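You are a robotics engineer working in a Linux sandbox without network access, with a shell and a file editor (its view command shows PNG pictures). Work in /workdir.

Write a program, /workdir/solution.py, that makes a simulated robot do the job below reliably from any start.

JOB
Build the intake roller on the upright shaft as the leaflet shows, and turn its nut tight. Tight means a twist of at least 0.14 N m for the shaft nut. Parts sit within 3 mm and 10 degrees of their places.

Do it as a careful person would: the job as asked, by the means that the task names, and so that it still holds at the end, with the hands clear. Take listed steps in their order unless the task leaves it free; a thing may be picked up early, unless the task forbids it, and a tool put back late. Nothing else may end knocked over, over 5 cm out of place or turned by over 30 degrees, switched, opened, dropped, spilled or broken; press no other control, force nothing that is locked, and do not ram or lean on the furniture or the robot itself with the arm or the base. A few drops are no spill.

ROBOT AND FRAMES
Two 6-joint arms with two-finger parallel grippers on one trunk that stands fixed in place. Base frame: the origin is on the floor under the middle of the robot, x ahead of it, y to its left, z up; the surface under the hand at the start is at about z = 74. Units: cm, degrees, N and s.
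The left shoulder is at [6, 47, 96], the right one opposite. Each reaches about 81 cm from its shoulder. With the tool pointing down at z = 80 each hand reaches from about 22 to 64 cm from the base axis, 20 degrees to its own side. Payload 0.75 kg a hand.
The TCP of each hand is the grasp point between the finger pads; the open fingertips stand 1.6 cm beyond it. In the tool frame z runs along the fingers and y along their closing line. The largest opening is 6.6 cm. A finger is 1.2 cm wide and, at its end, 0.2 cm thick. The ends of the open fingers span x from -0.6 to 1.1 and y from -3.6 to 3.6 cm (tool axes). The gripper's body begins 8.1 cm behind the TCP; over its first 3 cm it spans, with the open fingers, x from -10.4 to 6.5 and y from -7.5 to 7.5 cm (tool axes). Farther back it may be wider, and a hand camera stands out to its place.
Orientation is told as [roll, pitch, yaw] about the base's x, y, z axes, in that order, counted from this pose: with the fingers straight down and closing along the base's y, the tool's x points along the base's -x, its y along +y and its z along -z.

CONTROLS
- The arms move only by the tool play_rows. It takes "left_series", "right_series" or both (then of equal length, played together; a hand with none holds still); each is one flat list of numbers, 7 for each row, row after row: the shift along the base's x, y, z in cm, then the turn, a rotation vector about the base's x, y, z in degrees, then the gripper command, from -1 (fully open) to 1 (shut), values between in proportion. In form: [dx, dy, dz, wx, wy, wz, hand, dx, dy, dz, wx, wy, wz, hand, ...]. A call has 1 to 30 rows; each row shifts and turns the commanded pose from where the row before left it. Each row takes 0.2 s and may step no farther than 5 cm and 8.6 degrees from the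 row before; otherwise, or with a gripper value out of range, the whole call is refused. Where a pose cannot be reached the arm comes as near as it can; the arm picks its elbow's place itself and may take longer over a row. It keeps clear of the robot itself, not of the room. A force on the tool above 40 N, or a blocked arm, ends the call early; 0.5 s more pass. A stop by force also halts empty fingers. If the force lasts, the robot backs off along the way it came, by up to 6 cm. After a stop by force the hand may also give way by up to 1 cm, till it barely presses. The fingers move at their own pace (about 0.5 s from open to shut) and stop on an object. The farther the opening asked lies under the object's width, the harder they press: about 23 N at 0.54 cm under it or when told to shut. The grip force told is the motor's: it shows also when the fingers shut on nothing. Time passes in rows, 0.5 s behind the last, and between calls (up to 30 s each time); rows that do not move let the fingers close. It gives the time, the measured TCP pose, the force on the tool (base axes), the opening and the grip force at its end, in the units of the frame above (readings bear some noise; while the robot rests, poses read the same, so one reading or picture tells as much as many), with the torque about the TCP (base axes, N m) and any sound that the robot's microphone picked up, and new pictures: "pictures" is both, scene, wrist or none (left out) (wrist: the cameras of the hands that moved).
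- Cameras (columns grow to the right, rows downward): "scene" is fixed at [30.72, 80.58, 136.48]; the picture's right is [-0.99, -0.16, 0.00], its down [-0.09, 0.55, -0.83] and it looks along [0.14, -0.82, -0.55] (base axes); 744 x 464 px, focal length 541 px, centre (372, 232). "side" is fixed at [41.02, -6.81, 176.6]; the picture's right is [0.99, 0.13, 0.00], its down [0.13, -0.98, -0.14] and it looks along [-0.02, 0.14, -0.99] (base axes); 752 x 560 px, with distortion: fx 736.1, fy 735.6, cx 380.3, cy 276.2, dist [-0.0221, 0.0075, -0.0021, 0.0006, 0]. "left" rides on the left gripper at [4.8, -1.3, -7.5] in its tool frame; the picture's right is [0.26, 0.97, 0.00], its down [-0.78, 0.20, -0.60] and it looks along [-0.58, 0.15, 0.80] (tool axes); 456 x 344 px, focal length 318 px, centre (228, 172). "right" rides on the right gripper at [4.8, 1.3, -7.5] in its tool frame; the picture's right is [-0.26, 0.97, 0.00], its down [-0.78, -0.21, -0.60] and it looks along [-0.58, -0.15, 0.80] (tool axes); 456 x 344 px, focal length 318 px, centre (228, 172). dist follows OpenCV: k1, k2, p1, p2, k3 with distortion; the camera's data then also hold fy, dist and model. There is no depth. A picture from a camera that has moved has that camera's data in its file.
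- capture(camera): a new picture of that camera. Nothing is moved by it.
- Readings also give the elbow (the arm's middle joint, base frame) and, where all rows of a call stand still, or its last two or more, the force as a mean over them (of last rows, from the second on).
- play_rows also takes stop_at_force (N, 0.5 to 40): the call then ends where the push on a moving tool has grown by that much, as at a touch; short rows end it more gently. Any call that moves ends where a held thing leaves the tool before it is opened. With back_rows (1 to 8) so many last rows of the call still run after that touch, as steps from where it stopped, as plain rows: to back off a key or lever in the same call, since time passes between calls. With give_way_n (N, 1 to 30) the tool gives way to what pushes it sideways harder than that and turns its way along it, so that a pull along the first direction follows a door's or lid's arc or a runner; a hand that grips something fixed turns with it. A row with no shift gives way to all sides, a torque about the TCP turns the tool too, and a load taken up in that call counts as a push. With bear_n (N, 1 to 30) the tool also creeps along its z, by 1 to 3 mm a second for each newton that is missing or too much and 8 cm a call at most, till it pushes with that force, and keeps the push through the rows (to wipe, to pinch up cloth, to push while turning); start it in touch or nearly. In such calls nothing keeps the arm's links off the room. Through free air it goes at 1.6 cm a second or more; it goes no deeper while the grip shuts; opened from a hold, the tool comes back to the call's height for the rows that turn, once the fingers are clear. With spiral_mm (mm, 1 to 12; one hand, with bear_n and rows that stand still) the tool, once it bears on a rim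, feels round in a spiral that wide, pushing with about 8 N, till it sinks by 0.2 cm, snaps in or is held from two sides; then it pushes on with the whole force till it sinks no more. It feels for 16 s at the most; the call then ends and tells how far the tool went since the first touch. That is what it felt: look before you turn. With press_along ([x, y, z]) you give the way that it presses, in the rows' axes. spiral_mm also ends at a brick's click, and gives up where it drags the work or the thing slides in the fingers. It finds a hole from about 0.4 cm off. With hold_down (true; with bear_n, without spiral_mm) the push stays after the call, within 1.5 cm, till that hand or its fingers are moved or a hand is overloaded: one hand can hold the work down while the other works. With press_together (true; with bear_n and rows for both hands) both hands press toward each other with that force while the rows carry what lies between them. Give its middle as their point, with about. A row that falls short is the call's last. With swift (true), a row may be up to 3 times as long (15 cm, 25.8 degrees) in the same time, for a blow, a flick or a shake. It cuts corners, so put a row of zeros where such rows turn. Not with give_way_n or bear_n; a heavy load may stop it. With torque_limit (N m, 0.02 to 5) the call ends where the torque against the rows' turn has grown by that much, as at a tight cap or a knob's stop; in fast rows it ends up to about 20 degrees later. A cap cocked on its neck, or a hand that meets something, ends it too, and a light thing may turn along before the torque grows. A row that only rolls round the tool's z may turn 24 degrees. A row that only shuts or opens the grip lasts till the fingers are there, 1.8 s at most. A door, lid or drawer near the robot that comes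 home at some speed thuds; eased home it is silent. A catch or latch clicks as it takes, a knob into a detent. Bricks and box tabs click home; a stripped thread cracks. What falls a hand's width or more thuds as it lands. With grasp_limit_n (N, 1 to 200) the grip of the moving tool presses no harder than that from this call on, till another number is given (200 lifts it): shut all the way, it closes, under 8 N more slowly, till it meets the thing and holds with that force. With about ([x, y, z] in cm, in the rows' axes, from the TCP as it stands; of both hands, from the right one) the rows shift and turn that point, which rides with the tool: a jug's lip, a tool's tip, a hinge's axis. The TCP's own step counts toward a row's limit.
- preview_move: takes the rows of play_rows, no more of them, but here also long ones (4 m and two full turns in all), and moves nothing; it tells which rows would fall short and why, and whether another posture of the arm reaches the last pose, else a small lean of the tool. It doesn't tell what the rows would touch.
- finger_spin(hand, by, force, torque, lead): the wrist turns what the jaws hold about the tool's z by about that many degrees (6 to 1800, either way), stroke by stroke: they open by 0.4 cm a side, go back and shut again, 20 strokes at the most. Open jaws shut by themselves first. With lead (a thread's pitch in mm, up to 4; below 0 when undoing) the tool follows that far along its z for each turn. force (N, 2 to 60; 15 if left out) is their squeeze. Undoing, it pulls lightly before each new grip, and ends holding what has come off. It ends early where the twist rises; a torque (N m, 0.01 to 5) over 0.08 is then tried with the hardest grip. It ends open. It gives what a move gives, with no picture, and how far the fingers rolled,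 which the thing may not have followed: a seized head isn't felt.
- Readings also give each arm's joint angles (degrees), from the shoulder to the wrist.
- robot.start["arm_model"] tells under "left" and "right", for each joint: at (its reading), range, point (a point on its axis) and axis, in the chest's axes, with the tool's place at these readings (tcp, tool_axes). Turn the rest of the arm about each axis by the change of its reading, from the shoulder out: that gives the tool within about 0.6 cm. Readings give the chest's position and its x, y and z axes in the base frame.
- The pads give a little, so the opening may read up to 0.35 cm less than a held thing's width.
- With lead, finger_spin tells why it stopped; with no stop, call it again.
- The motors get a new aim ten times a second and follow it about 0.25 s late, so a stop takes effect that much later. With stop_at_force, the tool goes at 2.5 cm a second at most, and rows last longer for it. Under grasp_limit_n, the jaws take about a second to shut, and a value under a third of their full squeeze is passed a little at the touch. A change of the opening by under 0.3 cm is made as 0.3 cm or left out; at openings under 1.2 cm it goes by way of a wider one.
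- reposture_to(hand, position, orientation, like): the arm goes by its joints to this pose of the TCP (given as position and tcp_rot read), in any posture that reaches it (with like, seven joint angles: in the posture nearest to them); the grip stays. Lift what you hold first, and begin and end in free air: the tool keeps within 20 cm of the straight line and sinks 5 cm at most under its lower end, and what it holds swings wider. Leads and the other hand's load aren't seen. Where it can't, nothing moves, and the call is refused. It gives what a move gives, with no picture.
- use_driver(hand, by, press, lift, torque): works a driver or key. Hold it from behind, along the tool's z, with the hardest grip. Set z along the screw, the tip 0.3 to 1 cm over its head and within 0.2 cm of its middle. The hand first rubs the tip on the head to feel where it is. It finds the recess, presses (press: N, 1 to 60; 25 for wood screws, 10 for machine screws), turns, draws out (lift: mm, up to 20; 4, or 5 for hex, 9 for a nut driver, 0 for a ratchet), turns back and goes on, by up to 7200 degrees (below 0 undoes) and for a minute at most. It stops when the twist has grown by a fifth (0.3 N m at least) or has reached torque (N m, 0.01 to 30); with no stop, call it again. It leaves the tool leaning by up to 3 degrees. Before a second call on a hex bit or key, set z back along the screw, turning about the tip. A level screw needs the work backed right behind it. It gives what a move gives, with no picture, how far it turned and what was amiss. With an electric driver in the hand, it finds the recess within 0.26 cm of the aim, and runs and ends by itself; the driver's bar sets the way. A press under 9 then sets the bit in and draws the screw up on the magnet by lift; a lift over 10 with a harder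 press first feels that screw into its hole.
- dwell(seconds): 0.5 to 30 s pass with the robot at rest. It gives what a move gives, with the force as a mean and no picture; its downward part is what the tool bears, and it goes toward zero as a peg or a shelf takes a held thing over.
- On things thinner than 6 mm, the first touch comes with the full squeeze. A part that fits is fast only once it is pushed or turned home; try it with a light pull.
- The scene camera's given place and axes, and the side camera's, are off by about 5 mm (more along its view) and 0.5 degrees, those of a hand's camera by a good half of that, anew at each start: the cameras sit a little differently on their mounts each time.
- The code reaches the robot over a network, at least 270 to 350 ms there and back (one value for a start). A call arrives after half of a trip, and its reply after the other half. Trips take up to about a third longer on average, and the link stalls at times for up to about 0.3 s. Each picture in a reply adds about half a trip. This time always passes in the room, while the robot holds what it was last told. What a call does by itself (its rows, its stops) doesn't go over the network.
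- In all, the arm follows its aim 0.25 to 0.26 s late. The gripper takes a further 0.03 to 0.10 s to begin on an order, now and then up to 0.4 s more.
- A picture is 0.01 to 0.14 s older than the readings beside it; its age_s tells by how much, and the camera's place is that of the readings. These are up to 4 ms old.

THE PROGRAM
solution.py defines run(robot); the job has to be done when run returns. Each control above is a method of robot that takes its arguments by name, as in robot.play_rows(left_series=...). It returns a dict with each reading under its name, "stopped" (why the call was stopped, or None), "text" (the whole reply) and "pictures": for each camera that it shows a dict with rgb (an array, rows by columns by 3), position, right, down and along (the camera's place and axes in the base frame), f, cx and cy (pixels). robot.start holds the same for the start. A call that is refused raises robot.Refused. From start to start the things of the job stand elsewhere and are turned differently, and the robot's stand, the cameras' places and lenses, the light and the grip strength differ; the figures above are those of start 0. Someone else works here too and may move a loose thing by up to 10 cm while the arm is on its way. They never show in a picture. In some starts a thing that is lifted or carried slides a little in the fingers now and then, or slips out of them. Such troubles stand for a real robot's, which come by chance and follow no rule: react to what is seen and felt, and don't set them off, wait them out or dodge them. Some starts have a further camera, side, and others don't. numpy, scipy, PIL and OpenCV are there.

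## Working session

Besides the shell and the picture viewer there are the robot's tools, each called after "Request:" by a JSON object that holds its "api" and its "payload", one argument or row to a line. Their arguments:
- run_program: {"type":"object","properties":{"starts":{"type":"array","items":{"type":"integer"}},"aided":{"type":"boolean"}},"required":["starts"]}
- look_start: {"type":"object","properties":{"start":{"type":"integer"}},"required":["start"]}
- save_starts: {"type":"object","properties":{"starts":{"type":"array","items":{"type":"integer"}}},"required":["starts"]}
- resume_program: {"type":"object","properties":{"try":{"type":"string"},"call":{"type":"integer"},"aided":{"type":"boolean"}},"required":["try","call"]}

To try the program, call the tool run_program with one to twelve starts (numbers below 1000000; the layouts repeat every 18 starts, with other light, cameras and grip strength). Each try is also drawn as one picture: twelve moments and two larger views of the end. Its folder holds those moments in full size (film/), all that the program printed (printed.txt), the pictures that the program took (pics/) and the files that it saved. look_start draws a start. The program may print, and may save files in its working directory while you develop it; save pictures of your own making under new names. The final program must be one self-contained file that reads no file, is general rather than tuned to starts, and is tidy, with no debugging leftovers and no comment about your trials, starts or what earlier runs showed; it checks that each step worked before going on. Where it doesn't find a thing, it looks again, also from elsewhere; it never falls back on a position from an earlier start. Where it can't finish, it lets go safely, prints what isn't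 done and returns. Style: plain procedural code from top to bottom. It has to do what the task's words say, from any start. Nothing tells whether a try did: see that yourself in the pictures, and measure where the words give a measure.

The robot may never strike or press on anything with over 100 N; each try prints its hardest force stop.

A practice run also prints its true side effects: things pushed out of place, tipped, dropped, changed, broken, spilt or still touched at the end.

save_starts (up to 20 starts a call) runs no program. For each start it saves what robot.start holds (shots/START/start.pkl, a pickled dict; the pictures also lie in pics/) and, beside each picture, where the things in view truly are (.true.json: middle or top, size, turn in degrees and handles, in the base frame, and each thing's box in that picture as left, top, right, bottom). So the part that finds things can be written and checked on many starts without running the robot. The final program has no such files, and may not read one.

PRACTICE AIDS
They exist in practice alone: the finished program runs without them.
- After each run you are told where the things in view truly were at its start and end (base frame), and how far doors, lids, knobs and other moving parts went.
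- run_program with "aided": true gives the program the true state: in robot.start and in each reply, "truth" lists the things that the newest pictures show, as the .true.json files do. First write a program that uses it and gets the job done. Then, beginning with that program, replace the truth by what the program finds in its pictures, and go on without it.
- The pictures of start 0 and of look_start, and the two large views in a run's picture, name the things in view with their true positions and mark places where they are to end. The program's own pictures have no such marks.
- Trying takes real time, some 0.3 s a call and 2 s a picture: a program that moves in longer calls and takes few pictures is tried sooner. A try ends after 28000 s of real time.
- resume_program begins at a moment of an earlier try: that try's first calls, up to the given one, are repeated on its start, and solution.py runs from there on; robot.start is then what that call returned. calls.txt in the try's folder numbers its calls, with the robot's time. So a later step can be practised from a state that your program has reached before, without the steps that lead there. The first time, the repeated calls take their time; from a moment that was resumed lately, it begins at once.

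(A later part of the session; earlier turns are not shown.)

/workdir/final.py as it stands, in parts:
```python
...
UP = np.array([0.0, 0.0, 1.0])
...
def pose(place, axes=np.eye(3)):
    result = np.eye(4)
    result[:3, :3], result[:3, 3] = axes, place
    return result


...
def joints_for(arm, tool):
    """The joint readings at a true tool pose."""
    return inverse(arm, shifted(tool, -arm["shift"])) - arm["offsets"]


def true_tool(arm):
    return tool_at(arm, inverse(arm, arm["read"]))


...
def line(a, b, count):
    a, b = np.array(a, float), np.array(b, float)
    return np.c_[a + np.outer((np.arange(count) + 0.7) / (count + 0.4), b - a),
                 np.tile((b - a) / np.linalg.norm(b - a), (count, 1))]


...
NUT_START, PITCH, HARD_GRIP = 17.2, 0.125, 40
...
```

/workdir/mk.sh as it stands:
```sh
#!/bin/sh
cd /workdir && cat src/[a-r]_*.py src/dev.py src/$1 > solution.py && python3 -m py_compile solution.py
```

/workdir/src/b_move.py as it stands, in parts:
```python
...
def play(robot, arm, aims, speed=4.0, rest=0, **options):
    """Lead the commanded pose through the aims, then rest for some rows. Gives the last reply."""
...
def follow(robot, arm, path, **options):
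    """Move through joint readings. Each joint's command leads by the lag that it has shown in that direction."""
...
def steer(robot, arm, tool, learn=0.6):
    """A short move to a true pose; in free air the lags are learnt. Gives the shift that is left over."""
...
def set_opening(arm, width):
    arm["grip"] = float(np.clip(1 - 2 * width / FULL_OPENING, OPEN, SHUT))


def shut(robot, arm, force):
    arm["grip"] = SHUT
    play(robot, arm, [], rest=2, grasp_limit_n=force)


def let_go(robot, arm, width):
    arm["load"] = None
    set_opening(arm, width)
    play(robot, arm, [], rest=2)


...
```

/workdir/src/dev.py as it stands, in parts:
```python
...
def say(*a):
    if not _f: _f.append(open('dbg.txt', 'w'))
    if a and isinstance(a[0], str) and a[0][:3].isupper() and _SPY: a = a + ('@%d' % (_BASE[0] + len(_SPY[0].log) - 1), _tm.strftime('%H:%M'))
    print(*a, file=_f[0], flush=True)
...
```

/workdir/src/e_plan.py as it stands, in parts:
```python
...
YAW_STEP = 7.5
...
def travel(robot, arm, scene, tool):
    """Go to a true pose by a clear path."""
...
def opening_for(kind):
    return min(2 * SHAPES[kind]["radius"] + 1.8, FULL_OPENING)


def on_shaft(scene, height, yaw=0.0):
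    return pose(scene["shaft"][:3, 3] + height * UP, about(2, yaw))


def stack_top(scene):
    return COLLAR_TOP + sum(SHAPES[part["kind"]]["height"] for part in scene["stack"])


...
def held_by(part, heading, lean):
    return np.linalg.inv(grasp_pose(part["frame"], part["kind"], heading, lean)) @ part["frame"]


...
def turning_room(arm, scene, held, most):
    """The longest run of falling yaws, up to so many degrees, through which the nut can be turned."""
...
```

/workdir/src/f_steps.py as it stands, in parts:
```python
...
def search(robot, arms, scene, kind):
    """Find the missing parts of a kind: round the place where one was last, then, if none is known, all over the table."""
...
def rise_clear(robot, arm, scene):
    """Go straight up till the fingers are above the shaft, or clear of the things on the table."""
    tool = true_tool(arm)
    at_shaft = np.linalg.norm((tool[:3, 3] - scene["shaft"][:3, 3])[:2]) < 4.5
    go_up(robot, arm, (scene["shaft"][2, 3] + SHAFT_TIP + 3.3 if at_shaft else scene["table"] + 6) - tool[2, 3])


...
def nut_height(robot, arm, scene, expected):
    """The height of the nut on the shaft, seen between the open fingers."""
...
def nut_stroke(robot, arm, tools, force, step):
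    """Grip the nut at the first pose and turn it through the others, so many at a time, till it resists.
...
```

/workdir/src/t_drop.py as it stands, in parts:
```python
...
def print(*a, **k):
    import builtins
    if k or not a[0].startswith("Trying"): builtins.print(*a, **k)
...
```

```bash
cd /workdir && cat src/e_plan.py
```

```text
# ---------------------------------------------------------------- keeping clear
# Boxes (x, x, y, y, z, z) in the tool's frame; a finger's are counted outwards from its pad.

BODY = [(-3.4, 2.8, -7.5, 7.5, -12, -8.1), (-3, 3, -3, 3, -22, -12), (-10.6, -5.5, -2.4, 2.4, -13, -8),
        (-6, -2, -2, 2, -13.5, -10), (3.7, 6.6, -2.6, 2.6, -10, -6.8)]
FINGER = [(-2.5, 2.5, 0, 4, -8.1, -5.5), (-2.3, 2.6, 0, 2.5, -5.5, -2), (-1.2, 1.7, 0, 1.2, -2, 0.6),
          (-0.6, 1.1, 0, 0.4, 0.6, 1.6)]
DECK_EDGE, DECK_TOP = 15.0, 83.3
YAW_STEP = 7.5
LEANS = range(-35, 46, 5)
JOINT_RANGE = np.array([[-170, -20, 29, -150, 20, -168], [170, 105, 150, 150, 120, 168]])


def hand_boxes(width):
    one = np.array(FINGER) + np.array([0, 0, 1, 1, 0, 0]) * width / 2
    other = one[:, [0, 1, 3, 2, 4, 5]] * [1, 1, -1, -1, 1, 1]
    return np.vstack([BODY, one[:2], other[:2], one[2:], other[2:]]).reshape(-1, 3, 2)


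def obstacles(scene, leave=None):
    """Balls (x, y, z, radius) that fill the shaft with its stack, the loose parts and the deck's edge."""
    x, y, z = scene["shaft"][:3, 3]
    balls = [[(x, y, z + h, 0.75) for h in np.arange(SHAFT_TIP - 0.7, 0, -0.7)],
             [(DECK_EDGE - 0.5, k, DECK_TOP - 0.5, 1.8) for k in np.arange(-60, 60, 1.5)],
             [(x + i, y + j, z + 0.3, 0.6) for i in np.linspace(-3.6, 3.6, 6) for j in np.linspace(-3.6, 3.6, 6)]]
    for part in scene["loose"] + scene["stack"]:
        if part is not leave:
            shape = SHAPES[part["kind"]]
            rim = carry(part["frame"], ring(shape["radius"] - 0.4, shape["height"] - 0.4, 14)[:, :3])
            balls.append(np.c_[rim, np.full(len(rim), 0.5)])
    return np.vstack(balls)


def in_reach(joints):
    return bool(np.all((joints >= JOINT_RANGE[0]) & (joints <= JOINT_RANGE[1])))


def clearance(arm, scene, joints, boxes, balls):
    """The least gap between hand or forearm and the surroundings; the fingertips may come near the table."""
    tool, elbow = forward(arm, joints + arm["offsets"])
    tool = shifted(tool, arm["shift"])
    local = carry(np.linalg.inv(tool), balls[:, :3])
    near = np.linalg.norm(local - [0, 0, -8], axis=1) < 20
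    beyond = abs(local[near, None] - boxes.mean(axis=2)) - np.ptp(boxes, axis=2) / 2
    gaps = np.linalg.norm(np.maximum(beyond, 0), axis=2) - balls[near, 3:]
    forearm = np.linspace(elbow, tool[:3, 3] - arm["links"][2] * tool[:3, 2], 12)
    corners = carry(tool, np.stack([boxes[:, range(3), list(k)] for k in np.ndindex(2, 2, 2)], axis=1))
    heights = corners[..., 2] - scene["table"]
    return min(gaps.min(initial=9), np.linalg.norm(forearm - balls[0, :3], axis=1).min() - 5,
               heights[:len(BODY) + 4].min(), heights.min() + 2, leaflet_gap(scene, corners.reshape(-1, 3)))


def joint_path(arm, stations, step=3.0):
    """Joint readings along straight lines between the stations, at most a step or 7 degrees apart."""
    path = []
    for a, b in zip(stations, stations[1:]):
        tools = np.array([forward(arm, q)[0] for q in np.linspace(a, b, 5)])
        length = np.linalg.norm(np.diff(tools[:, :3, 3], axis=0), axis=1).max() * 4
        angle = np.linalg.norm(turn_of(tools[1:, :3, :3] @ tools[:-1, :3, :3].transpose(0, 2, 1)), axis=1).max() * 4
        path += list(np.linspace(a, b, 2 + int(max(length / step, angle / 7)))[1:])
    return path


def low_ways(arm, start, goal):
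    """Pairs of stations that keep a load low over the table till it is beside its goal."""
    low, high = tool_at(arm, start)[:3, 3], tool_at(arm, goal)
    back = np.degrees(np.arctan2(*(low - high[:3, 3])[1::-1]))
    sides = [(far, about(2, back + way)[:, 0]) for way in (0, 40, -40, 80, -80) for far in (9, 12, 15)]
    pairs = [[joints_for(arm, shifted(high, shift)) for shift in (far * side + (low[2] + 1.5 - high[2, 3]) * UP, 6 * side)]
             for far, side in sides]
    return [pair for pair in pairs if high[2, 3] > low[2] + 8 and all(in_reach(joints) for joints in pair)]


def find_route(arm, scene, start, goal, boxes, margin):
    """Stations between two joint readings that keep a margin: low with a load, straight, or by points higher up.
    None if there are none."""
    balls = obstacles(scene)
    ends = [clearance(arm, scene, joints, boxes, balls) for joints in (start, goal)]
    top = scene["table"] + SHAFT_TIP + 7
    detours = []
    for joints in (start, goal):
        tool = tool_at(arm, joints)
        rise = max(top - tool[2, 3], 1.0)
        shifts = [rise * UP] + [rise * UP + far * about(2, way)[:, 0] for far in (5, 10) for way in range(0, 360, 45)]
        detours.append([q for q in (joints_for(arm, shifted(tool, shift)) for shift in shifts) if in_reach(q)])

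    def clear(stations):
        for joints in joint_path(arm, stations, 1.5):
            wanted = min([margin] + [gap - 0.2 + 0.04 * margin * np.linalg.norm(joints - end)
                                     for gap, end in zip(ends, (start, goal))])
            if clearance(arm, scene, joints, boxes, balls) < wanted:
                return False
        return True

    for vias in (low_ways(arm, start, goal) if arm["load"] is not None else []) + [[]]:
        if clear([start, *vias, goal]):
            say('  low way', len(vias)) if arm["load"] is not None else None
            return [start, *vias, goal]
    out = next((q for q in detours[0] if clear([start, q])), None)
    back = next((q for q in detours[1] if clear([q, goal])), None)
    for vias in ([out], [back], [out, back], [out, joints_for(arm, home(arm)), back]):
        if all(via is not None for via in vias) and clear([start, *vias, goal]):
            return [start, *vias, goal]
    return None


def home(arm):
    return pose([24, 38 * arm["sign"], 106], leaning(0, 0))


def own_boxes(arm):
    """The hand's boxes, and one for the part that it holds."""
    boxes = hand_boxes(arm["width"])
    if arm["load"] is None:
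        return boxes
    shape = SHAPES[arm["load"]["kind"]]
    rims = carry(arm["load"]["held"], np.vstack([ring(shape["radius"], z, 12)[:, :3] for z in (0, shape["height"])]))
    return np.concatenate([boxes, [np.c_[rims.min(axis=0), rims.max(axis=0)]]])


def travel(robot, arm, scene, tool):
    """Go to a true pose by a clear path."""
    if arm["unsure"]:
        reposture(robot, arm, arm["aim"])
    for margin in (2.4, 1.5, 0.6):
        stations = find_route(arm, scene, inverse(arm, arm["read"]), joints_for(arm, tool), own_boxes(arm), margin)
        if stations is not None:
            say('travel', len(stations), margin, tool[:3, 3])
            return follow(robot, arm, joint_path(arm, stations))
    raise Mishap("there is no clear path for the %s arm" % arm["side"])


def go_home(robot, arm, scene):
    if np.linalg.norm(true_tool(arm)[:3, 3] - home(arm)[:3, 3]) > 3:
        travel(robot, arm, scene, home(arm))


# ---------------------------------------------------------------- choosing poses

def lies(frame):
    return abs(frame[2, 2]) < 0.7


def grasp_pose(frame, kind, heading, lean):
    """The tool's pose with the fingertips round a part, just above its underside."""
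    axes = leaning(heading, lean)
    c, s = np.cos(np.radians(lean)), abs(np.sin(np.radians(lean)))
    below = min(SHAPES[kind]["radius"], 1.3) if lies(frame) else SHAPES[kind]["height"] / 2
    through = max(below, 0.85)
    point = middle_of(kind, frame) + (through - below) * UP
    return pose(point - (0.3 + 1.6 * c + 0.7 * s - through) / c * axes[:, 2], axes)


def headings_for(kind, frame):
    """The headings at which the fingers close across a part's axis; on the star they meet two of its tips."""
    if lies(frame):
        return [np.degrees(np.arctan2(frame[1, 2], frame[0, 2])) + way for way in (0, 180)]
    headings = yaw_of(frame) + 30 + np.arange(0, 360, 60 if kind == "star" else 15)
    return [heading for heading in headings if abs(about(2, heading)[:, 1] @ frame[:3, 2]) < 0.24]


def opening_for(kind):
    return min(2 * SHAPES[kind]["radius"] + 1.8, FULL_OPENING)


def on_shaft(scene, height, yaw=0.0):
    return pose(scene["shaft"][:3, 3] + height * UP, about(2, yaw))


def stack_top(scene):
    return COLLAR_TOP + sum(SHAPES[part["kind"]]["height"] for part in scene["stack"])


def bearing_of(arm, point):
    return np.degrees(np.arctan2(*(point - arm["shoulder"])[1::-1]))


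def rating(arm, scene, tool, rises, boxes, balls, bend=0):
    """How good a pose is, raised by each of the rises: roomy and well within reach. None if it won't do."""
    all_joints = [joints_for(arm, shifted(tool, rise * UP)) for rise in rises]
    if not all(in_reach(joints) and joints[2] > bend for joints in all_joints):
        return None
    gap = min(clearance(arm, scene, joints, boxes, balls) for joints in all_joints)
    if gap < 0.6:
        return None
    joints = all_joints[-1]
    return min(gap, 2.0) + min(joints[2], 45) / 8 + min(joints[4], 45) / 30 - abs(joints[5]) / 150


def best_of(options):
    """The best of some tuples that begin with a rating, or None."""
    return max((option for option in options if option[0] is not None), key=lambda option: option[0], default=None)


def vantage(arm, scene, point, distances, swing=0):
    """A clear pose from which the camera looks down on a point, from the first of the distances if that goes well."""
    boxes, balls = hand_boxes(FULL_OPENING), obstacles(scene)
    options = [(-99, None)]
    for distance in distances:
        target = carry(arm["camera"], distance * np.array([0, -0.2, 0.98]))
        for aside in (0, -25, 25, -50, 50):
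            for lean in range(-10, 41, 10):
                axes = leaning(bearing_of(arm, point) + swing + aside, lean)
                tool = pose(point - axes @ target, axes)
                rate = rating(arm, scene, tool, (0,), boxes, balls)
                if rate is not None and clearance(arm, scene, joints_for(arm, tool), boxes, balls) > 1.8:
                    options.append((rate - abs(lean - 5) / 12 - abs(aside) / 30 - (distance - distances[0]) / 5, tool))
    return best_of(options)[1]


def grasps(arm, scene, part, leans):
    """The usable (rating, heading, lean) for a loose part, the best first."""
    kind, frame = part["kind"], part["frame"]
    boxes, balls = hand_boxes(opening_for(kind)), obstacles(scene, part)
    found = [(rating(arm, scene, grasp_pose(frame, kind, heading, lean), (0, 4), boxes, balls), heading, lean)
             for heading in headings_for(kind, frame) for lean in leans]
    return sorted([(rate - abs(lean) / 20 + scene["whim"] * np.sin(heading + lean + scene["whim"]), heading, lean)
                   for rate, heading, lean in found if rate is not None], reverse=True)


def held_by(part, heading, lean):
    return np.linalg.inv(grasp_pose(part["frame"], part["kind"], heading, lean)) @ part["frame"]


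def best_yaw(arm, scene, kind, held):
    """The (rating, yaw) at which a part, held so, goes onto the shaft best. None if it can't be taken there."""
    boxes, balls = hand_boxes(2 * SHAPES[kind]["radius"]), obstacles(scene)
    yaws = yaw_of(scene["shaft"]) + np.arange(0, 360, 60 if SHAPES[kind]["hex"] else 15)
    return best_of((rating(arm, scene, on_shaft(scene, SHAFT_TIP + 0.5, yaw) @ np.linalg.inv(held), (0, 1.5),
                           boxes, balls, 33), yaw) for yaw in yaws)


def turning_room(arm, scene, held, most):
    """The longest run of falling yaws, up to so many degrees, through which the nut can be turned."""
    boxes, balls = hand_boxes(opening_for("nut")), obstacles(scene)[1:]
    yaws = np.arange(360, -360, -YAW_STEP)
    rates = [rating(arm, scene, on_shaft(scene, NUT_START, yaw) @ np.linalg.inv(held), (0,), boxes, balls, 36)
             for yaw in yaws[:len(yaws) // 2]] * 2
    for count in range(int(most / YAW_STEP) + 1, 6, -1):
        runs = [(min(rates[k:k + count]), k) for k in range(len(yaws) - count) if None not in rates[k:k + count]]
        if runs:
            return yaws[max(runs)[1]:][:count]
    return yaws[:0]


def allowed(robot, arm, tool):
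    """Whether the robot lets the hand come down to a true pose, if that is near its own body."""
    if tool[0, 3] > DECK_EDGE + 14:
        return True
    for shift in ([-0.3, 0, -0.5], [-0.3, 0, 4]):
        aim = shifted(forward(arm, joints_for(arm, tool) + arm["lag"].mean(axis=0))[0], shift)
        row = [*(aim - arm["aim"])[:3, 3], *turn_of(aim[:3, :3] @ arm["aim"][:3, :3].T), arm["grip"]]
        if "no clear posture" in robot.preview_move(**{arm["side"] + "_series": [float(x) for x in row]})["text"]:
            return False
    return True


def direct_grasps(arm, scene, part):
    """The (rating, heading, lean) with which the arm can both pick a part up and put it on the shaft, the best first."""
    leans = range(scene["nut lean"] if part["kind"] == "nut" else 0, max(31, scene["nut lean"] + 1), 5)
    options, found = grasps(arm, scene, part, leans), []
    for lean in leans:
        for rate, heading, _ in [option for option in options if option[2] == lean][:4]:
            placing = best_yaw(arm, scene, part["kind"], held_by(part, heading, lean))
            if placing is not None:
                found.append((rate + placing[0], heading, lean))
    return sorted(found, reverse=True)


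def resting_leans(kind, held):
    """The (tilt of the part, lean of the hand) at which a part, held so, may be set down, the most upright first."""
    return sorted((tilt_of(kind, leaning(0, lean) @ held[:3, :3]), lean) for lean in LEANS)


def on_table(kind, held, place, axes):
    """The tool's pose with these axes at which a part, held so, is over a place and it or the fingers are at the table."""
    frame = pose(np.zeros(3), axes) @ held
    x, y, z = middle_of(kind, frame)
    lowest = min(z - depth_below(kind, frame[:3, 2]), 1.6 * axes[2, 2] - 0.7 * abs(axes[2, 0]) - 0.2)
    return pose(place - [x, y, lowest], axes)


def resting_pose(arm, scene, kind, held, near):
    """A free place from which the builder can take a part to the shaft, and the tool's axes that set it down there
    as upright as may be. None if there is none."""
    builder = scene["builder"]
    taken = [(scene["shaft"][:3, 3], 11)] + [(part["frame"][:3, 3], 7) for part in scene["loose"]]
    places = [p for p in scene["bare"] if p[0] > DECK_EDGE + 13 and all(np.linalg.norm(p - q) > room for q, room in taken)]
    places.sort(key=lambda p: np.linalg.norm(p - near) + 3 * max(np.hypot(*(p - builder["shoulder"])[:2]), 52))
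    boxes, balls = hand_boxes(opening_for(kind)), obstacles(scene)
    for _, lean in resting_leans(kind, held)[:4]:
        for place in places:
            tools = [on_table(kind, held, place, leaning(heading, lean)) for heading in range(0, 360, 20)]
            best = best_of((rating(arm, scene, tool, (0, 4), boxes, balls, 35), tool) for tool in tools)
            if best is not None and direct_grasps(
                    builder, scene, {"kind": kind, "frame": pose(place, about(2, yaw_of(best[1] @ held)))}):
                return place, best[1][:3, :3]
    return None


def relay_grasp(robot, arms, scene, part):
    """An arm, a heading and a lean with which a part can be set upright within the builder's reach."""
    kind, frame = part["kind"], part["frame"]
    without = dict(scene, loose=[other for other in scene["loose"] if other is not part])
    options = [(rate - max(resting_leans(kind, held_by(part, heading, lean))[0][0], 20) / 4, heading, lean, k)
               for k, arm in enumerate(arms) for lean in LEANS for rate, heading, _ in grasps(arm, scene, part, [lean])[:3]]
    for _, heading, lean, k in sorted(options, reverse=True):
        if (allowed(robot, arms[k], grasp_pose(frame, kind, heading, lean))
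                and resting_pose(arms[k], without, kind, held_by(part, heading, lean), frame[:3, 3]) is not None):
            return arms[k], heading, lean
    raise Trouble("the %s cannot be reached" % kind)
```

```bash
cd /workdir && cat src/t_x1.py | head -60; sed -n 1,38p src/dev.py
```

```text
def rel_yaw(robot, arm):
    r = play(robot, arm, [], rest=1, pictures='both')
    y = {t['name']: t['yaw'] for t in r['truth']}
    return wrap(y.get('shaft nut', np.nan) - y.get('roller shaft', np.nan))


def nut_variant(robot, arm, scene, height, lean, mode, angle=15, count=4, dz=0.0, way=1, through=0.65, force=40):
    axes = leaning(0, lean); c, s = np.cos(np.radians(lean)), np.sin(np.radians(lean))
    tool = pose(through * UP - (0.32 + dz + 1.6 * c + 0.7 * s - through) / c * axes[:, 2], axes)
    yaw = bearing_of(arm, scene['shaft'][:3, 3])
    steps = np.arange(-angle / 2, angle / 2 + .1, 7.5) * way
    if mode == 'roll':
        tools = [on_shaft(scene, height, yaw) @ tool @ pose([0, 0, 0], about(2, k)) for k in steps]
    else:
        tools = [on_shaft(scene, height, yaw - k) @ tool for k in steps]
    path = [joints_for(arm, t) for t in tools]
    say('VARIANT', lean, mode, angle, dz, way, through, force, 'bend', [round(q[2]) for q in path])
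    set_opening(arm, opening_for('nut'))
    rise_clear(robot, arm, scene)
    travel(robot, arm, scene, shifted(tools[0], 2 * UP))
    for rise in (1.3, 0.6):
        steer(robot, arm, shifted(tools[0], rise * UP))
    for _ in range(count):
        for _ in range(4):
            left = steer(robot, arm, tools[0], learn=0.4)
            if np.linalg.norm(left) < 0.12:
                break
        shut(robot, arm, force)
        e0 = 10 * (tools[0] - true_tool(arm))[:3, 3] @ tools[0][:3, :3]
        tw = []
        for q in path[1:]:
            if mode == 'roll':
                play(robot, arm, [arm['aim'] @ pose([0, 0, 0], about(2, 7.5 * way))])
            else:
                follow(robot, arm, [q])
            tw.append(arm['twist'])
        say('  left', 10 * left @ tools[0][:3, :3], 'shut', e0, 'end', 10 * (tools[-1] - true_tool(arm))[:3, 3] @ tools[-1][:3, :3], 'twist', np.array(tw), arm['width'], arm['squeeze'], 'rel', rel_yaw(robot, arm))
        let_go(robot, arm, opening_for('nut'))
        follow(robot, arm, path[-2::-1])


def nut_test(robot):
    arms, scene = _pk.load(open('/workdir/runs/022_start41/ck_8.pkl', 'rb'))
    arm = scene['builder']; scene['loose'] = []
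    take_reading(arm, robot.start); set_opening(arm, opening_for('nut'))
    take_reading(arm, robot.play_rows(**{arm['side'] + '_series': [0, 0, 2, 0, 0, 0, arm['grip']] * 2}))
    reposture(robot, arm, forward(arm, inverse(arm, arm["read"]) + arm["lag"].mean(axis=0))[0])
    say('start rel', rel_yaw(robot, arm))
    for v in VARIANTS:
        try:
            nut_variant(robot, arm, scene, 16.38, **v)
        except Mishap as m:
            say('MISHAP', m); let_go(robot, arm, opening_for('nut'))


B = dict(lean=25, mode='vert', through=0.85, dz=-0.1)
VARIANTS = [dict(B, way=-1, angle=22.5, count=3), dict(B, angle=22.5, force=8, count=3), dict(B, force=12, count=2), dict(B, force=17, count=2), dict(B, count=3)]

import pickle as _pk, time as _tm
class Spy:
    """dev only: logs all calls"""
    def __init__(s, robot):
        s._r = robot; s.start = robot.start; s.log = [('start', {}, s.thin(robot.start))]; s.Refused = robot.Refused
        _SPY[:] = [s]
    def thin(s, r):
        return dict(r, pictures={k: {a: b for a, b in p.items() if a != 'rgb'} for k, p in (r.get('pictures') or {}).items()})
    def __getattr__(s, name):
        f = getattr(s._r, name)
        def g(**kw):
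            fake = name == 'play_rows' and s.inject(kw)
            r = f(**kw)
            if fake and not r['stopped']: r = dict(r, stopped='dev drop')
            pass; s.log.append((name, kw, s.thin(r)))
            for l in r['text'].split('\n'):
                if l.startswith('heard'): say('HEARD', l)
            return r
        return g
    drop_in = None
    def inject(s, kw):
        if s.drop_in is None: return False
        for arm in s.arms:
            key = arm['side'] + '_series'
            if key in kw and arm['load'] is not None:
                rows = np.reshape(kw[key], (-1, 7))
                if s.drop_in >= len(rows):
                    s.drop_in -= len(rows); return False
                rows = np.vstack([rows, [0, 0, 0, 0, 0, 0, 1]])[:s.drop_in + 2]
                rows[s.drop_in:, 6] = max(1 - 2 * (arm['width'] + 0.9) / 6.6, -1)
                kw[key] = np.vstack([rows, [0, 0, 0, 0, 0, 0, 1]])[-30:].ravel().tolist()
                say('INJECT', arm['load']['kind'], true_tool(arm)[:3, 3], s.drop_in); s.drop_in = None
                return True
        return False
    def save(s):
        _pk.dump(s.log, open('log.pkl', 'wb'))
_f, _SPY = [], []
QUIET = True
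```

```bash
cd /workdir && cat > src/t_x2.py <<'EOF'


def rel_yaw(robot, arm):
    r = play(robot, arm, [], rest=1, pictures='both')
    y = {t['name']: t['yaw'] for t in r['truth']}
    return y.get('shaft nut', np.nan), y.get('roller shaft', np.nan), y.get('roller bearing', np.nan)


def x_stroke(robot, arm, tools, force, step, stop, name, probe_each=False):
    for _ in range(4):
        if np.linalg.norm(steer(robot, arm, tools[0], learn=0.4)) < 0.15:
            break
    shut(robot, arm, force)
    path, done, tw, rel, widths = [joints_for(arm, tool) for tool in tools], 0, [], [], [arm['width']]
    while done < len(path) - 1:
        follow(robot, arm, path[done + 1:done + step + 1])
        done = min(done + step, len(path) - 1)
        tw.append(arm['twist'] / -tools[0][2, 2]); widths.append(arm['width'])
        if probe_each: rel.append(rel_yaw(robot, arm)[:2])
        if tw[-1] > stop and done >= 2 or arm['width'] < widths[0] - 0.12: break
    end = rel_yaw(robot, arm)
    e = 10 * (tools[done] - true_tool(arm))[:3, 3] @ tools[done][:3, :3]
    let_go(robot, arm, opening_for("nut"))
    say('XS', name, done * YAW_STEP, 'tw', np.array(tw), 'w', widths[0], widths[-1], 'e', e, 'end', end, 'free', rel_yaw(robot, arm), rel)
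    follow(robot, arm, path[done - 1::-1])
    return done * YAW_STEP, max(tw)


def tighten(robot, arm, scene, height):
    held = held_by({"kind": "nut", "frame": np.eye(4)}, 0, scene["nut lean"]) @ pose(0.03 * UP)
    yaws = turning_room(arm, scene, held, 180)

    def tools(level, some):
        return [on_shaft(scene, level, yaw) @ np.linalg.inv(held) for yaw in some]

    set_opening(arm, opening_for("nut"))
    travel(robot, arm, scene, tools(height + 2, yaws)[0])
    for rise in (1.3, 0.6, 0.1):
        steer(robot, arm, tools(height + rise, yaws)[0])
    since_seen = 360.0
    for _ in range(120):
        if since_seen >= 360:
            height, since_seen = nut_height(robot, arm, scene, height), 0.0
        near_seat = height < stack_top(scene) + 0.25
        if height > NUT_START - 0.15:
            angle, twist = nut_stroke(robot, arm, tools(height, yaws[:1]) + tools(height - 0.2, yaws[1:]), 15, 30)
        elif near_seat:
            angle, twist = x_stroke(robot, arm, tools(height, yaws), HARD_GRIP, 1, 0.115, 'seat', True)
        else:
            angle, twist = nut_stroke(robot, arm, tools(height, yaws), HARD_GRIP, 30)
        height, since_seen = height - PITCH * angle / 360, since_seen + angle
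        if near_seat and twist >= 0.115:
            break
    mid, at = len(yaws) // 2, 0
    for name, a, b, count, step, dz in (('15', 1, 2, 6, 1, 0), ('30', 2, 3, 5, 1, 0), ('30fast', 2, 3, 3, 4, 0), ('45', 3, 4, 4, 1, 0), ('30low', 2, 3, 3, 1, -0.1), ('30high', 2, 3, 3, 1, 0.15), ('15', 1, 2, 3, 1, 0)):
        first = mid - a
        way = yaws[at:first + 1] if first >= at else yaws[first:at + 1][::-1]
        follow(robot, arm, [joints_for(arm, tool) for tool in tools(height, way)]); at = first
        for _ in range(count):
            x_stroke(robot, arm, tools(height + dz, yaws[first:mid + b]), HARD_GRIP, step, 9, name)
    height = nut_height(robot, arm, scene, height)
    rise_clear(robot, arm, scene)
    return 0.0
EOF
./mk.sh t_x2.py
```

```text
(no output)
```

Request:
{"api": "run_program", "payload": {
  "starts": [41,5,23,113,112,16,45,0],
  "aided": true
}}

```text
start 41: the program ran to its end; ended at 1552 s after 1054 calls; force stops 0; side effects: none; picture: runs/031_start41/film.png
truly, at the start (base frame, cm): belt pulley middle [34.7, -15.0, 74.8], turned 34.0 degrees; black spacer middle [62.0, 24.1, 74.8], turned 152.0 degrees; green intake wheel middle [37.1, 5.5, 75.0], turned 51.0 degrees; black spacer middle [54.6, 25.9, 74.8], turned 93.0 degrees; orange star wheel middle [45.3, -16.9, 74.7], turned -166.0 degrees; black spacer middle [41.8, 17.3, 74.8], turned -156.0 degrees; green intake wheel middle [42.1, 24.7, 75.0], turned 78.0 degrees; roller bearing middle [45.5, 11.1, 74.4], turned -130.0 degrees; shaft nut middle [59.4, -12.2, 74.7], turned 159.0 degrees; roller shaft middle [51.0, 3.0, 83.0], turned -90.0 degrees; worn wheel middle [48.0, -37.0, 75.7], turned -90.0 degrees; output carrier middle [44.5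, 41.0, 75.8], turned -50.0 degrees; axle nut middle [52.0, -52.0, 82.4], turned -90.0 degrees; cover nut middle [37.0, 45.0, 74.8], turned -90.0 degrees; new wheel middle [52.0, -52.0, 78.9], turned -90.0 degrees; red fork leg middle [52.0, -54.2, 81.2], turned -89.0 degrees
truly, at the end (base frame, cm): belt pulley middle [51.0, 3.0, 78.4], turned 23.0 degrees; black spacer middle [51.0, 3.0, 80.1], turned 85.0 degrees; green intake wheel middle [51.0, 3.0, 88.4], turned -36.0 degrees; black spacer middle [51.0, 3.1, 83.7], turned 10.0 degrees; orange star wheel middle [51.0, 3.0, 85.2], turned 144.0 degrees; black spacer middle [51.0, 3.1, 86.6], turned -103.0 degrees; green intake wheel middle [51.0, 3.0, 81.9], turned 144.0 degrees; roller bearing middle [51.0, 3.0, 89.9], turned -93.0 degrees; shaft nut middle [51.0, 3.0, 91.2], turned -77.0 degrees; cover nut middle [37.0, 45.0, 74.8], turned -90.0 degrees; cover nut middle [37.5, 52.0, 74.8], turned -90.0 degrees; output carrier middle [44.5, 41.0, 75.8], turned -50.0 degrees; output bearing middle [45.0, 49.5, 74.5], turned -90.0 degrees; worn wheel middle [48.0, -37.0, 75.7], turned -90.0 degrees; axle nut middle [52.0, -52.0, 82.4], turned -90.0 degrees; planet gear middle [38.0, 58.5, 74.5], turned -90.0 degrees
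The nut bears a twist of 0.00 N m.
The roller is built.

start 5: the program ran to its end; ended at 1718 s after 1126 calls; force stops 0; side effects: none; picture: runs/031_start5/film.png
truly, at the start (base frame, cm): belt pulley middle [34.7, -15.1, 74.8], turned 34.0 degrees; black spacer middle [62.0, 24.0, 74.8], turned 152.0 degrees; green intake wheel middle [37.1, 5.5, 75.0], turned 51.0 degrees; black spacer middle [54.6, 25.9, 74.8], turned 93.0 degrees; orange star wheel middle [45.3, -16.9, 74.7], turned -166.0 degrees; black spacer middle [41.8, 17.3, 74.8], turned -156.0 degrees; green intake wheel middle [42.1, 24.7, 75.0], turned 78.0 degrees; roller bearing middle [45.5, 11.1, 74.4], turned -130.0 degrees; shaft nut middle [59.4, -12.2, 74.7], turned 159.0 degrees; roller shaft middle [51.0, 3.0, 83.0], turned -90.0 degrees
truly, at the end (base frame, cm): belt pulley middle [51.0, 3.0, 78.4], turned 24.0 degrees; black spacer middle [51.0, 3.0, 80.1], turned 109.0 degrees; green intake wheel middle [51.0, 3.0, 88.4], turned 144.0 degrees; black spacer middle [51.0, 3.0, 83.7], turned 11.0 degrees; orange star wheel middle [51.0, 3.0, 85.2], turned 144.0 degrees; black spacer middle [51.0, 3.0, 86.6], turned -105.0 degrees; green intake wheel middle [51.0, 3.0, 81.9], turned 145.0 degrees; roller bearing middle [51.0, 3.0, 89.9], turned -93.0 degrees; shaft nut middle [51.0, 3.0, 91.2], turned -63.0 degrees; cover nut middle [37.0, 45.0, 74.8], turned -90.0 degrees; cover nut middle [37.5, 52.0, 74.8], turned -90.0 degrees; output carrier middle [44.5, 41.0, 75.8], turned -50.0 degrees; worn wheel middle [48.0, -37.0, 75.7], turned -90.0 degrees; output bearing middle [45.0, 49.5, 74.5], turned -90.0 degrees; axle nut middle [52.0, -52.0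, 82.4], turned -90.0 degrees; planet gear middle [38.0, 58.5, 74.5], turned -90.0 degrees
Trying again: the spacer is not where it was.
Trying again: the left arm was stopped.
The nut bears a twist of 0.00 N m.
The roller is built.

start 23: the program ran to its end; ended at 1550 s after 1049 calls; force stops 0; side effects: none; picture: runs/031_start23/film.png
truly, at the start (base frame, cm): belt pulley middle [34.7, -15.0, 74.8], turned 34.0 degrees; black spacer middle [62.0, 24.1, 74.8], turned 152.0 degrees; green intake wheel middle [37.1, 5.5, 75.0], turned 51.0 degrees; black spacer middle [54.6, 25.9, 74.8], turned 93.0 degrees; orange star wheel middle [45.3, -16.9, 74.7], turned -166.0 degrees; black spacer middle [41.8, 17.3, 74.8], turned -156.0 degrees; green intake wheel middle [42.1, 24.7, 75.0], turned 78.0 degrees; roller bearing middle [45.5, 11.1, 74.4], turned -130.0 degrees; shaft nut middle [59.4, -12.2, 74.7], turned 159.0 degrees; roller shaft middle [51.0, 3.0, 83.0], turned -90.0 degrees; worn wheel middle [48.0, -37.0, 75.7], turned -90.0 degrees
truly, at the end (base frame, cm): belt pulley middle [51.0, 3.0, 78.4], turned 23.0 degrees; black spacer middle [51.0, 3.0, 80.1], turned 83.0 degrees; green intake wheel middle [51.0, 3.0, 88.4], turned -36.0 degrees; black spacer middle [51.0, 3.0, 83.7], turned 11.0 degrees; orange star wheel middle [51.0, 3.0, 85.2], turned 143.0 degrees; black spacer middle [51.0, 3.0, 86.6], turned -104.0 degrees; green intake wheel middle [51.0, 3.0, 81.9], turned 143.0 degrees; roller bearing middle [51.0, 3.0, 89.9], turned -93.0 degrees; shaft nut middle [51.0, 3.0, 91.2], turned -77.0 degrees; cover nut middle [37.5, 52.0, 74.8], turned -90.0 degrees; output carrier middle [44.5, 41.0,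 75.8], turned -50.0 degrees; worn wheel middle [48.0, -37.0, 75.7], turned -90.0 degrees; output bearing middle [45.0, 49.5, 74.5], turned -90.0 degrees; axle nut middle [52.0, -52.0, 82.4], turned -90.0 degrees; planet gear middle [38.0, 58.5, 74.5], turned -90.0 degrees; red fork leg middle [52.0, -54.2, 81.2], turned -89.0 degrees
The nut bears a twist of 0.00 N m.
The roller is built.

start 113: the program ran to its end; ended at 1709 s after 1056 calls; force stops 0; side effects: none; picture: runs/031_start113/film.png
truly, at the start (base frame, cm): belt pulley middle [34.7, -15.0, 74.8], turned 34.0 degrees; black spacer middle [62.0, 24.1, 74.8], turned 152.0 degrees; green intake wheel middle [37.1, 5.5, 75.0], turned 51.0 degrees; black spacer middle [54.6, 25.9, 74.8], turned 93.0 degrees; orange star wheel middle [45.3, -16.9, 74.7], turned -166.0 degrees; black spacer middle [41.8, 17.3, 74.8], turned -156.0 degrees; green intake wheel middle [42.1, 24.7, 75.0], turned 78.0 degrees; roller bearing middle [45.5, 11.1, 74.4], turned -130.0 degrees; shaft nut middle [59.4, -12.2, 74.7], turned 159.0 degrees; roller shaft middle [51.0, 3.0, 83.0], turned -90.0 degrees; worn wheel middle [48.0, -37.0, 75.7], turned -90.0 degrees; axle nut middle [52.0, -52.0, 82.4], turned -90.0 degrees; new wheel middle [52.0, -52.0, 78.9], turned -90.0 degrees; red fork leg middle [52.0, -54.2, 81.2], turned -89.0 degrees
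truly, at the end (base frame, cm): belt pulley middle [51.0, 3.0, 78.4], turned 23.0 degrees; black spacer middle [51.0, 3.0, 80.1], turned 87.0 degrees; green intake wheel middle [51.0, 3.0, 88.4], turned -36.0 degrees; black spacer middle [51.0, 3.1, 83.7], turned 10.0 degrees; orange star wheel middle [51.0, 3.0, 85.2], turned 144.0 degrees; black spacer middle [51.0, 3.0, 86.6], turned -105.0 degrees; green intake wheel middle [51.0, 3.0, 81.9], turned 144.0 degrees; roller bearing middle [51.0, 3.0, 89.9], turned -93.0 degrees; shaft nut middle [51.0, 3.0, 91.2], turned 165.0 degrees; cover nut middle [37.0, 45.0, 74.8], turned -90.0 degrees; cover nut middle [37.5, 52.0, 74.8], turned -90.0 degrees; output carrier middle [44.5, 41.0, 75.8], turned -50.0 degrees; worn wheel middle [48.0, -37.0, 75.7], turned -90.0 degrees; axle nut middle [52.0, -52.0, 82.4], turned -90.0 degrees; output bearing middle [45.0, 49.5, 74.5], turned -90.0 degrees; red fork leg middle [52.0, -54.2, 81.2], turned -89.0 degrees
Trying again: the left arm was stopped.
Trying again: the left arm was stopped.
The nut bears a twist of 0.00 N m.
The roller is built.

start 112: the program ran to its end; ended at 1596 s after 1092 calls; force stops 0; side effects: none; picture: runs/031_start112/film.png
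truly, at the start (base frame, cm): belt pulley middle [59.5, -23.7, 74.8], turned -113.0 degrees; black spacer middle [60.3, -12.3, 74.8], turned 58.0 degrees; green intake wheel middle [40.4, 7.9, 75.0], turned 138.0 degrees; black spacer middle [55.9, -0.8, 74.8], turned -29.0 degrees; orange star wheel middle [51.5, -25.8, 74.7], turned -116.0 degrees; black spacer middle [55.3, 24.4, 74.8], turned -31.0 degrees; green intake wheel middle [29.2, 9.1, 75.0], turned -109.0 degrees; roller bearing middle [37.8, -21.7, 74.4], turned 169.0 degrees; shaft nut middle [31.4, -3.5, 74.7], turned -89.0 degrees; roller shaft middle [46.0, -2.0, 83.0], turned -90.0 degrees; output carrier middle [39.5, 36.0, 75.8], turned -50.0 degrees; cover nut middle [32.0, 40.0, 74.8], turned -90.0 degrees; worn wheel middle [43.0, -42.0, 75.7], turned -90.0 degrees; gearbox cover middle [51.0, 39.5, 74.4], turned -95.0 degrees
truly, at the end (base frame, cm): belt pulley middle [46.0, -2.0, 78.4], turned -98.0 degrees; black spacer middle [46.0, -2.0, 80.1], turned 65.0 degrees; green intake wheel middle [46.0, -2.0, 88.4], turned 143.0 degrees; black spacer middle [46.0, -2.0, 86.6], turned 48.0 degrees; orange star wheel middle [46.0, -2.0, 85.2], turned -38.0 degrees; black spacer middle [46.0, -2.0, 83.7], turned -88.0 degrees; green intake wheel middle [46.0, -2.0, 81.9], turned -158.0 degrees; roller bearing middle [46.0, -2.0, 89.9], turned 86.0 degrees; shaft nut middle [46.0, -2.0, 91.2], turned -116.0 degrees; cover nut middle [32.0, 40.0, 74.8], turned -90.0 degrees; cover nut middle [32.5, 47.0, 74.8], turned -90.0 degrees; output carrier middle [39.5, 36.0, 75.8], turned -50.0 degrees; output bearing middle [40.0, 44.5, 74.5], turned -90.0 degrees; planet gear middle [33.0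, 53.5, 74.5], turned -90.0 degrees; worn wheel middle [43.0, -42.0, 75.7], turned -90.0 degrees; axle nut middle [47.0, -57.0, 82.4], turned -90.0 degrees
The nut bears a twist of 0.00 N m.
The roller is built.

start 16: the program ran to its end; ended at 1651 s after 1059 calls; force stops 0; side effects: none; picture: runs/031_start16/film.png
truly, at the start (base frame, cm): belt pulley middle [34.7, -9.1, 74.8], turned 83.0 degrees; black spacer middle [45.2, 20.0, 74.8], turned -106.0 degrees; green intake wheel middle [45.7, 9.0, 75.0], turned 177.0 degrees; black spacer middle [47.0, -17.9, 74.8], turned 173.0 degrees; orange star wheel middle [55.1, 5.5, 74.7], turned -96.0 degrees; black spacer middle [52.6, -32.5, 74.8], turned -44.0 degrees; green intake wheel middle [33.5, 9.0, 75.0], turned -48.0 degrees; roller bearing middle [65.3, -19.4, 74.4], turned -105.0 degrees; shaft nut middle [42.4, -2.7, 74.7], turned 26.0 degrees; roller shaft middle [51.0, -7.0, 83.0], turned -90.0 degrees; worn wheel middle [48.0, -47.0, 75.7], turned -90.0 degrees; cover nut middle [37.0, 35.0, 74.8], turned -90.0 degrees; output carrier middle [44.5, 31.0, 75.8], turned -50.0 degrees
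truly, at the end (base frame, cm): belt pulley middle [51.0, -7.0, 78.4], turned 143.0 degrees; black spacer middle [51.0, -7.0, 86.6], turned 154.0 degrees; green intake wheel middle [51.0, -7.0, 88.4], turned 144.0 degrees; orange star wheel middle [51.0, -7.0, 85.2], turned -97.0 degrees; black spacer middle [51.0, -7.0, 83.7], turned -87.0 degrees; green intake wheel middle [51.0, -7.0, 81.9], turned -97.0 degrees; roller bearing middle [51.0, -7.0, 89.9], turned -93.0 degrees; shaft nut middle [51.0, -7.0, 91.2], turned 74.0 degrees; cover nut middle [37.0, 35.0, 74.8], turned -90.0 degrees; cover nut middle [37.5, 42.0, 74.8], turned -90.0 degrees; planet gear middle [38.0, 48.5, 74.5], turned -90.0 degrees; output bearing middle [45.0, 39.5, 74.5], turned -90.0 degrees; worn wheel middle [48.0, -47.0, 75.7], turned -90.0 degrees; steering motor middle [52.0, 51.0, 79.6], turned -90.0 degrees; axle nut middle [52.0, -62.0, 82.4], turned -90.0 degrees
The nut bears a twist of 0.00 N m.
The roller is built.

start 45: the program ran to its end; ended at 1496 s after 964 calls; force stops 0; side effects: none; picture: runs/031_start45/film.png
truly, at the start (base frame, cm): belt pulley middle [27.3, -26.5, 74.8], turned 104.0 degrees; black spacer middle [53.8, -7.1, 74.8], turned -169.0 degrees; green intake wheel middle [51.7, -32.4, 75.0], turned -66.0 degrees; black spacer middle [45.3, -36.6, 74.8], turned -68.0 degrees; orange star wheel middle [59.7, -19.6, 74.7], turned -163.0 degrees; black spacer middle [35.9, -26.0, 74.8], turned 31.0 degrees; green intake wheel middle [53.5, 5.4, 75.0], turned 151.0 degrees; roller bearing middle [44.3, -12.7, 74.4], turned -48.0 degrees; shaft nut middle [33.7, -9.1, 74.7], turned 171.0 degrees; roller shaft middle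 [46.0, -22.0, 83.0], turned -90.0 degrees; output carrier middle [39.5, 16.0, 75.8], turned -50.0 degrees; cover nut middle [32.0, 20.0, 74.8], turned -90.0 degrees; cover nut middle [32.5, 27.0, 74.8], turned -90.0 degrees; output bearing middle [40.0, 24.5, 74.5], turned -90.0 degrees; gearbox cover middle [51.0, 19.5, 74.4], turned -95.0 degrees; planet gear middle [33.0, 33.5, 74.5], turned -90.0 degrees
truly, at the end (base frame, cm): belt pulley middle [46.0, -22.0, 78.4], turned 83.0 degrees; black spacer middle [46.0, -22.0, 86.6], turned 166.0 degrees; green intake wheel middle [46.0, -22.0, 81.9], turned -37.0 degrees; black spacer middle [46.0, -22.0, 80.1], turned -59.0 degrees; orange star wheel middle [46.0, -22.0, 85.2], turned -157.0 degrees; black spacer middle [46.0, -22.0, 83.7], turned -4.0 degrees; green intake wheel middle [46.0, -22.0, 88.4], turned 143.0 degrees; roller bearing middle [46.0, -22.0, 89.9], turned -154.0 degrees; shaft nut middle [46.0, -22.0, 91.2], turned -131.0 degrees; planet gear middle [33.0, 33.5, 74.5], turned -90.0 degrees; cover nut middle [32.5, 27.0, 74.8], turned -90.0 degrees; roller shaft middle [46.0, -22.0, 83.0], turned -93.0 degrees; steering motor middle [47.0, 36.0, 79.6], turned -90.0 degrees; cover nut middle [32.0, 20.0, 74.8], turned -90.0 degrees; output bearing middle [40.0, 24.5, 74.5], turned -90.0 degrees; planet cage middle [39.5, 56.0, 75.2], turned -75.0 degrees
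Trying again: the bearing is not where it was.
The nut bears a twist of 0.00 N m.
The roller is built.

start 0: the program ran to its end; ended at 1506 s after 987 calls; force stops 0; side effects: none; picture: runs/031_start0/film.png
truly, at the start (base frame, cm): belt pulley middle [39.5, 0.5, 74.8], turned -178.0 degrees; black spacer middle [29.9, 10.8, 74.8], turned 72.0 degrees; green intake wheel middle [47.5, 20.9, 75.0], turned 156.0 degrees; black spacer middle [56.9, 36.2, 74.8], turned -22.0 degrees; orange star wheel middle [48.3, -15.5, 74.7], turned -85.0 degrees; black spacer middle [56.2, 31.5, 74.8], turned 69.0 degrees; green intake wheel middle [58.0, 6.0, 75.0], turned 90.0 degrees; roller bearing middle [49.8, -5.3, 74.4], turned -108.0 degrees; shaft nut middle [26.1, 6.1, 74.7], turned 123.0 degrees; roller shaft middle [46.0, 8.0, 83.0], turned -90.0 degrees; worn wheel middle [43.0, -32.0, 75.7], turned -90.0 degrees; output carrier middle [39.5, 46.0, 75.8], turned -50.0 degrees; cover nut middle [32.0, 50.0, 74.8], turned -90.0 degrees; axle nut middle [47.0, -47.0, 82.4], turned -90.0 degrees
truly, at the end (base frame, cm): belt pulley middle [46.0, 8.0, 78.4], turned -156.0 degrees; black spacer middle [46.0, 8.0, 86.6], turned 109.0 degrees; green intake wheel middle [46.0, 8.0, 81.9], turned 144.0 degrees; black spacer middle [46.0, 8.0, 80.1], turned 4.0 degrees; orange star wheel middle [46.0, 8.0, 85.2], turned -36.0 degrees; black spacer middle [46.0, 8.0, 83.7], turned 33.0 degrees; green intake wheel middle [46.0, 8.0, 88.4], turned 144.0 degrees; roller bearing middle [46.0, 8.0, 89.9], turned -93.0 degrees; shaft nut middle [46.0, 8.0, 91.2], turned -88.0 degrees; axle nut middle [47.0, -47.0, 82.4], turned -90.0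 degrees; cover nut middle [32.0, 50.0, 74.8], turned -90.0 degrees; red fork leg middle [47.0, -49.2, 81.2], turned -89.0 degrees; output carrier middle [39.5, 46.0, 75.8], turned -50.0 degrees; worn wheel middle [43.0, -32.0, 75.7], turned -90.0 degrees; new wheel middle [47.0, -47.0, 78.9], turned -90.0 degrees; gearbox cover middle [51.0, 49.5, 74.4], turned -95.0 degrees
The nut bears a twist of 0.00 N m.
The roller is built.
```

```bash
cd /workdir && cat > t33.py <<'EOF'
import glob,re,sys
for d in sorted(glob.glob('/workdir/runs/%s_*'%sys.argv[1])):
    rows=[l for l in open(d+'/dbg.txt') if l.startswith('XS')]
    g=[l.split()[-1] for l in open(d+'/dbg.txt') if l.startswith('  turned')]
    lean=[max(eval(l[9:])) for l in open(d+'/dbg.txt') if l.startswith('nut lean')]
    print('==',d[-8:],lean,'grip',g[-1])
    seat=[l for l in rows if l.startswith('XS seat')][-1]
    tw=re.search(r'tw \[(.*?)\]',seat).group(1).split(); rel=eval(seat[seat.index('[('):].replace('nan','999'))
    print('  seat',' '.join('%d/%d:%s'%(r[0],r[1],t) for r,t in zip(rel,tw)))
    last=None; line=''
    for l in rows:
        if l.startswith('XS seat'): continue
        name=l.split()[1]; tw=[float(x) for x in re.search(r'tw \[(.*?)\]',l).group(1).split()]
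        end=eval(re.search(r'end (\(.*?\))',l).group(1).replace('nan','999'))
        if name!=last: line+='\n  '+name+': '; last=name
        line+='%d/%d:%.2f '%(end[0],end[1],max(tw))
    print(line[1:])
EOF
python3 t33.py 031; grep -h -E 'STOPPED|MISHAP|HEARD' runs/031_start{5,113}/dbg.txt | cut -c1-260
```

```text
== 1_start0 [(9, -5)] grip 22.3
MISHAP the spacer is not where it was @98 00:34
STOPPED stopped in row 1 (left hand): the held thing left the tool; the commanded pose is now the measured one ["left joints allow a turn about the tool's z of: [160.0, -180.0]", 'stopped in row 1 (left hand): the held thing left the tool; the commanded pose i
MISHAP the left arm was stopped @809 01:21
STOPPED stopped in row 4 (left hand): the held thing left the tool; the commanded pose is now the measured one ["left joints allow a turn about the tool's z of: [80.0, -260.0]", 'stopped in row 4 (left hand): the held thing left the tool; the commanded pose is
MISHAP the left arm was stopped @395 00:46
STOPPED stopped in row 4 (left hand): the held thing left the tool; the commanded pose is now the measured one ["left joints allow a turn about the tool's z of: [270.0, -70.0]", 'stopped in row 4 (left hand): the held thing left the tool; the commanded pose is
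MISHAP the left arm was stopped @425 00:48Traceback (most recent call last):
  File "/workdir/t33.py", line 8, in <module>
    tw=re.search(r'tw \[(.*?)\]',seat).group(1).split(); rel=eval(seat[seat.index('[('):].replace('nan','999'))
                                                             ~~~~^^^^^^^^^^^^^^^^^^^^^^^^^^^^^^^^^^^^^^^^^^^^^^
  File "<string>", line 1
    [(17.0, -93.0), (9.0, -93.0), (1.0, -93.0), (-6.0, -93.0), (-13.0, -93.0), (-21.0, -93.0), (-28.0, -93.0), (-36.0, -93.0), (-44.0, -93.0), (-51.0, -93.0), (-58.0, -93.0), (-66.0, -93.0), (-73.0, -94.0), (-80.0, -94.0)] @683 01:15
                                                                                                                                                                                                                                    ^
SyntaxError: leading zeros in decimal integer literals are not permitted; use an 0o prefix for octal integers
```

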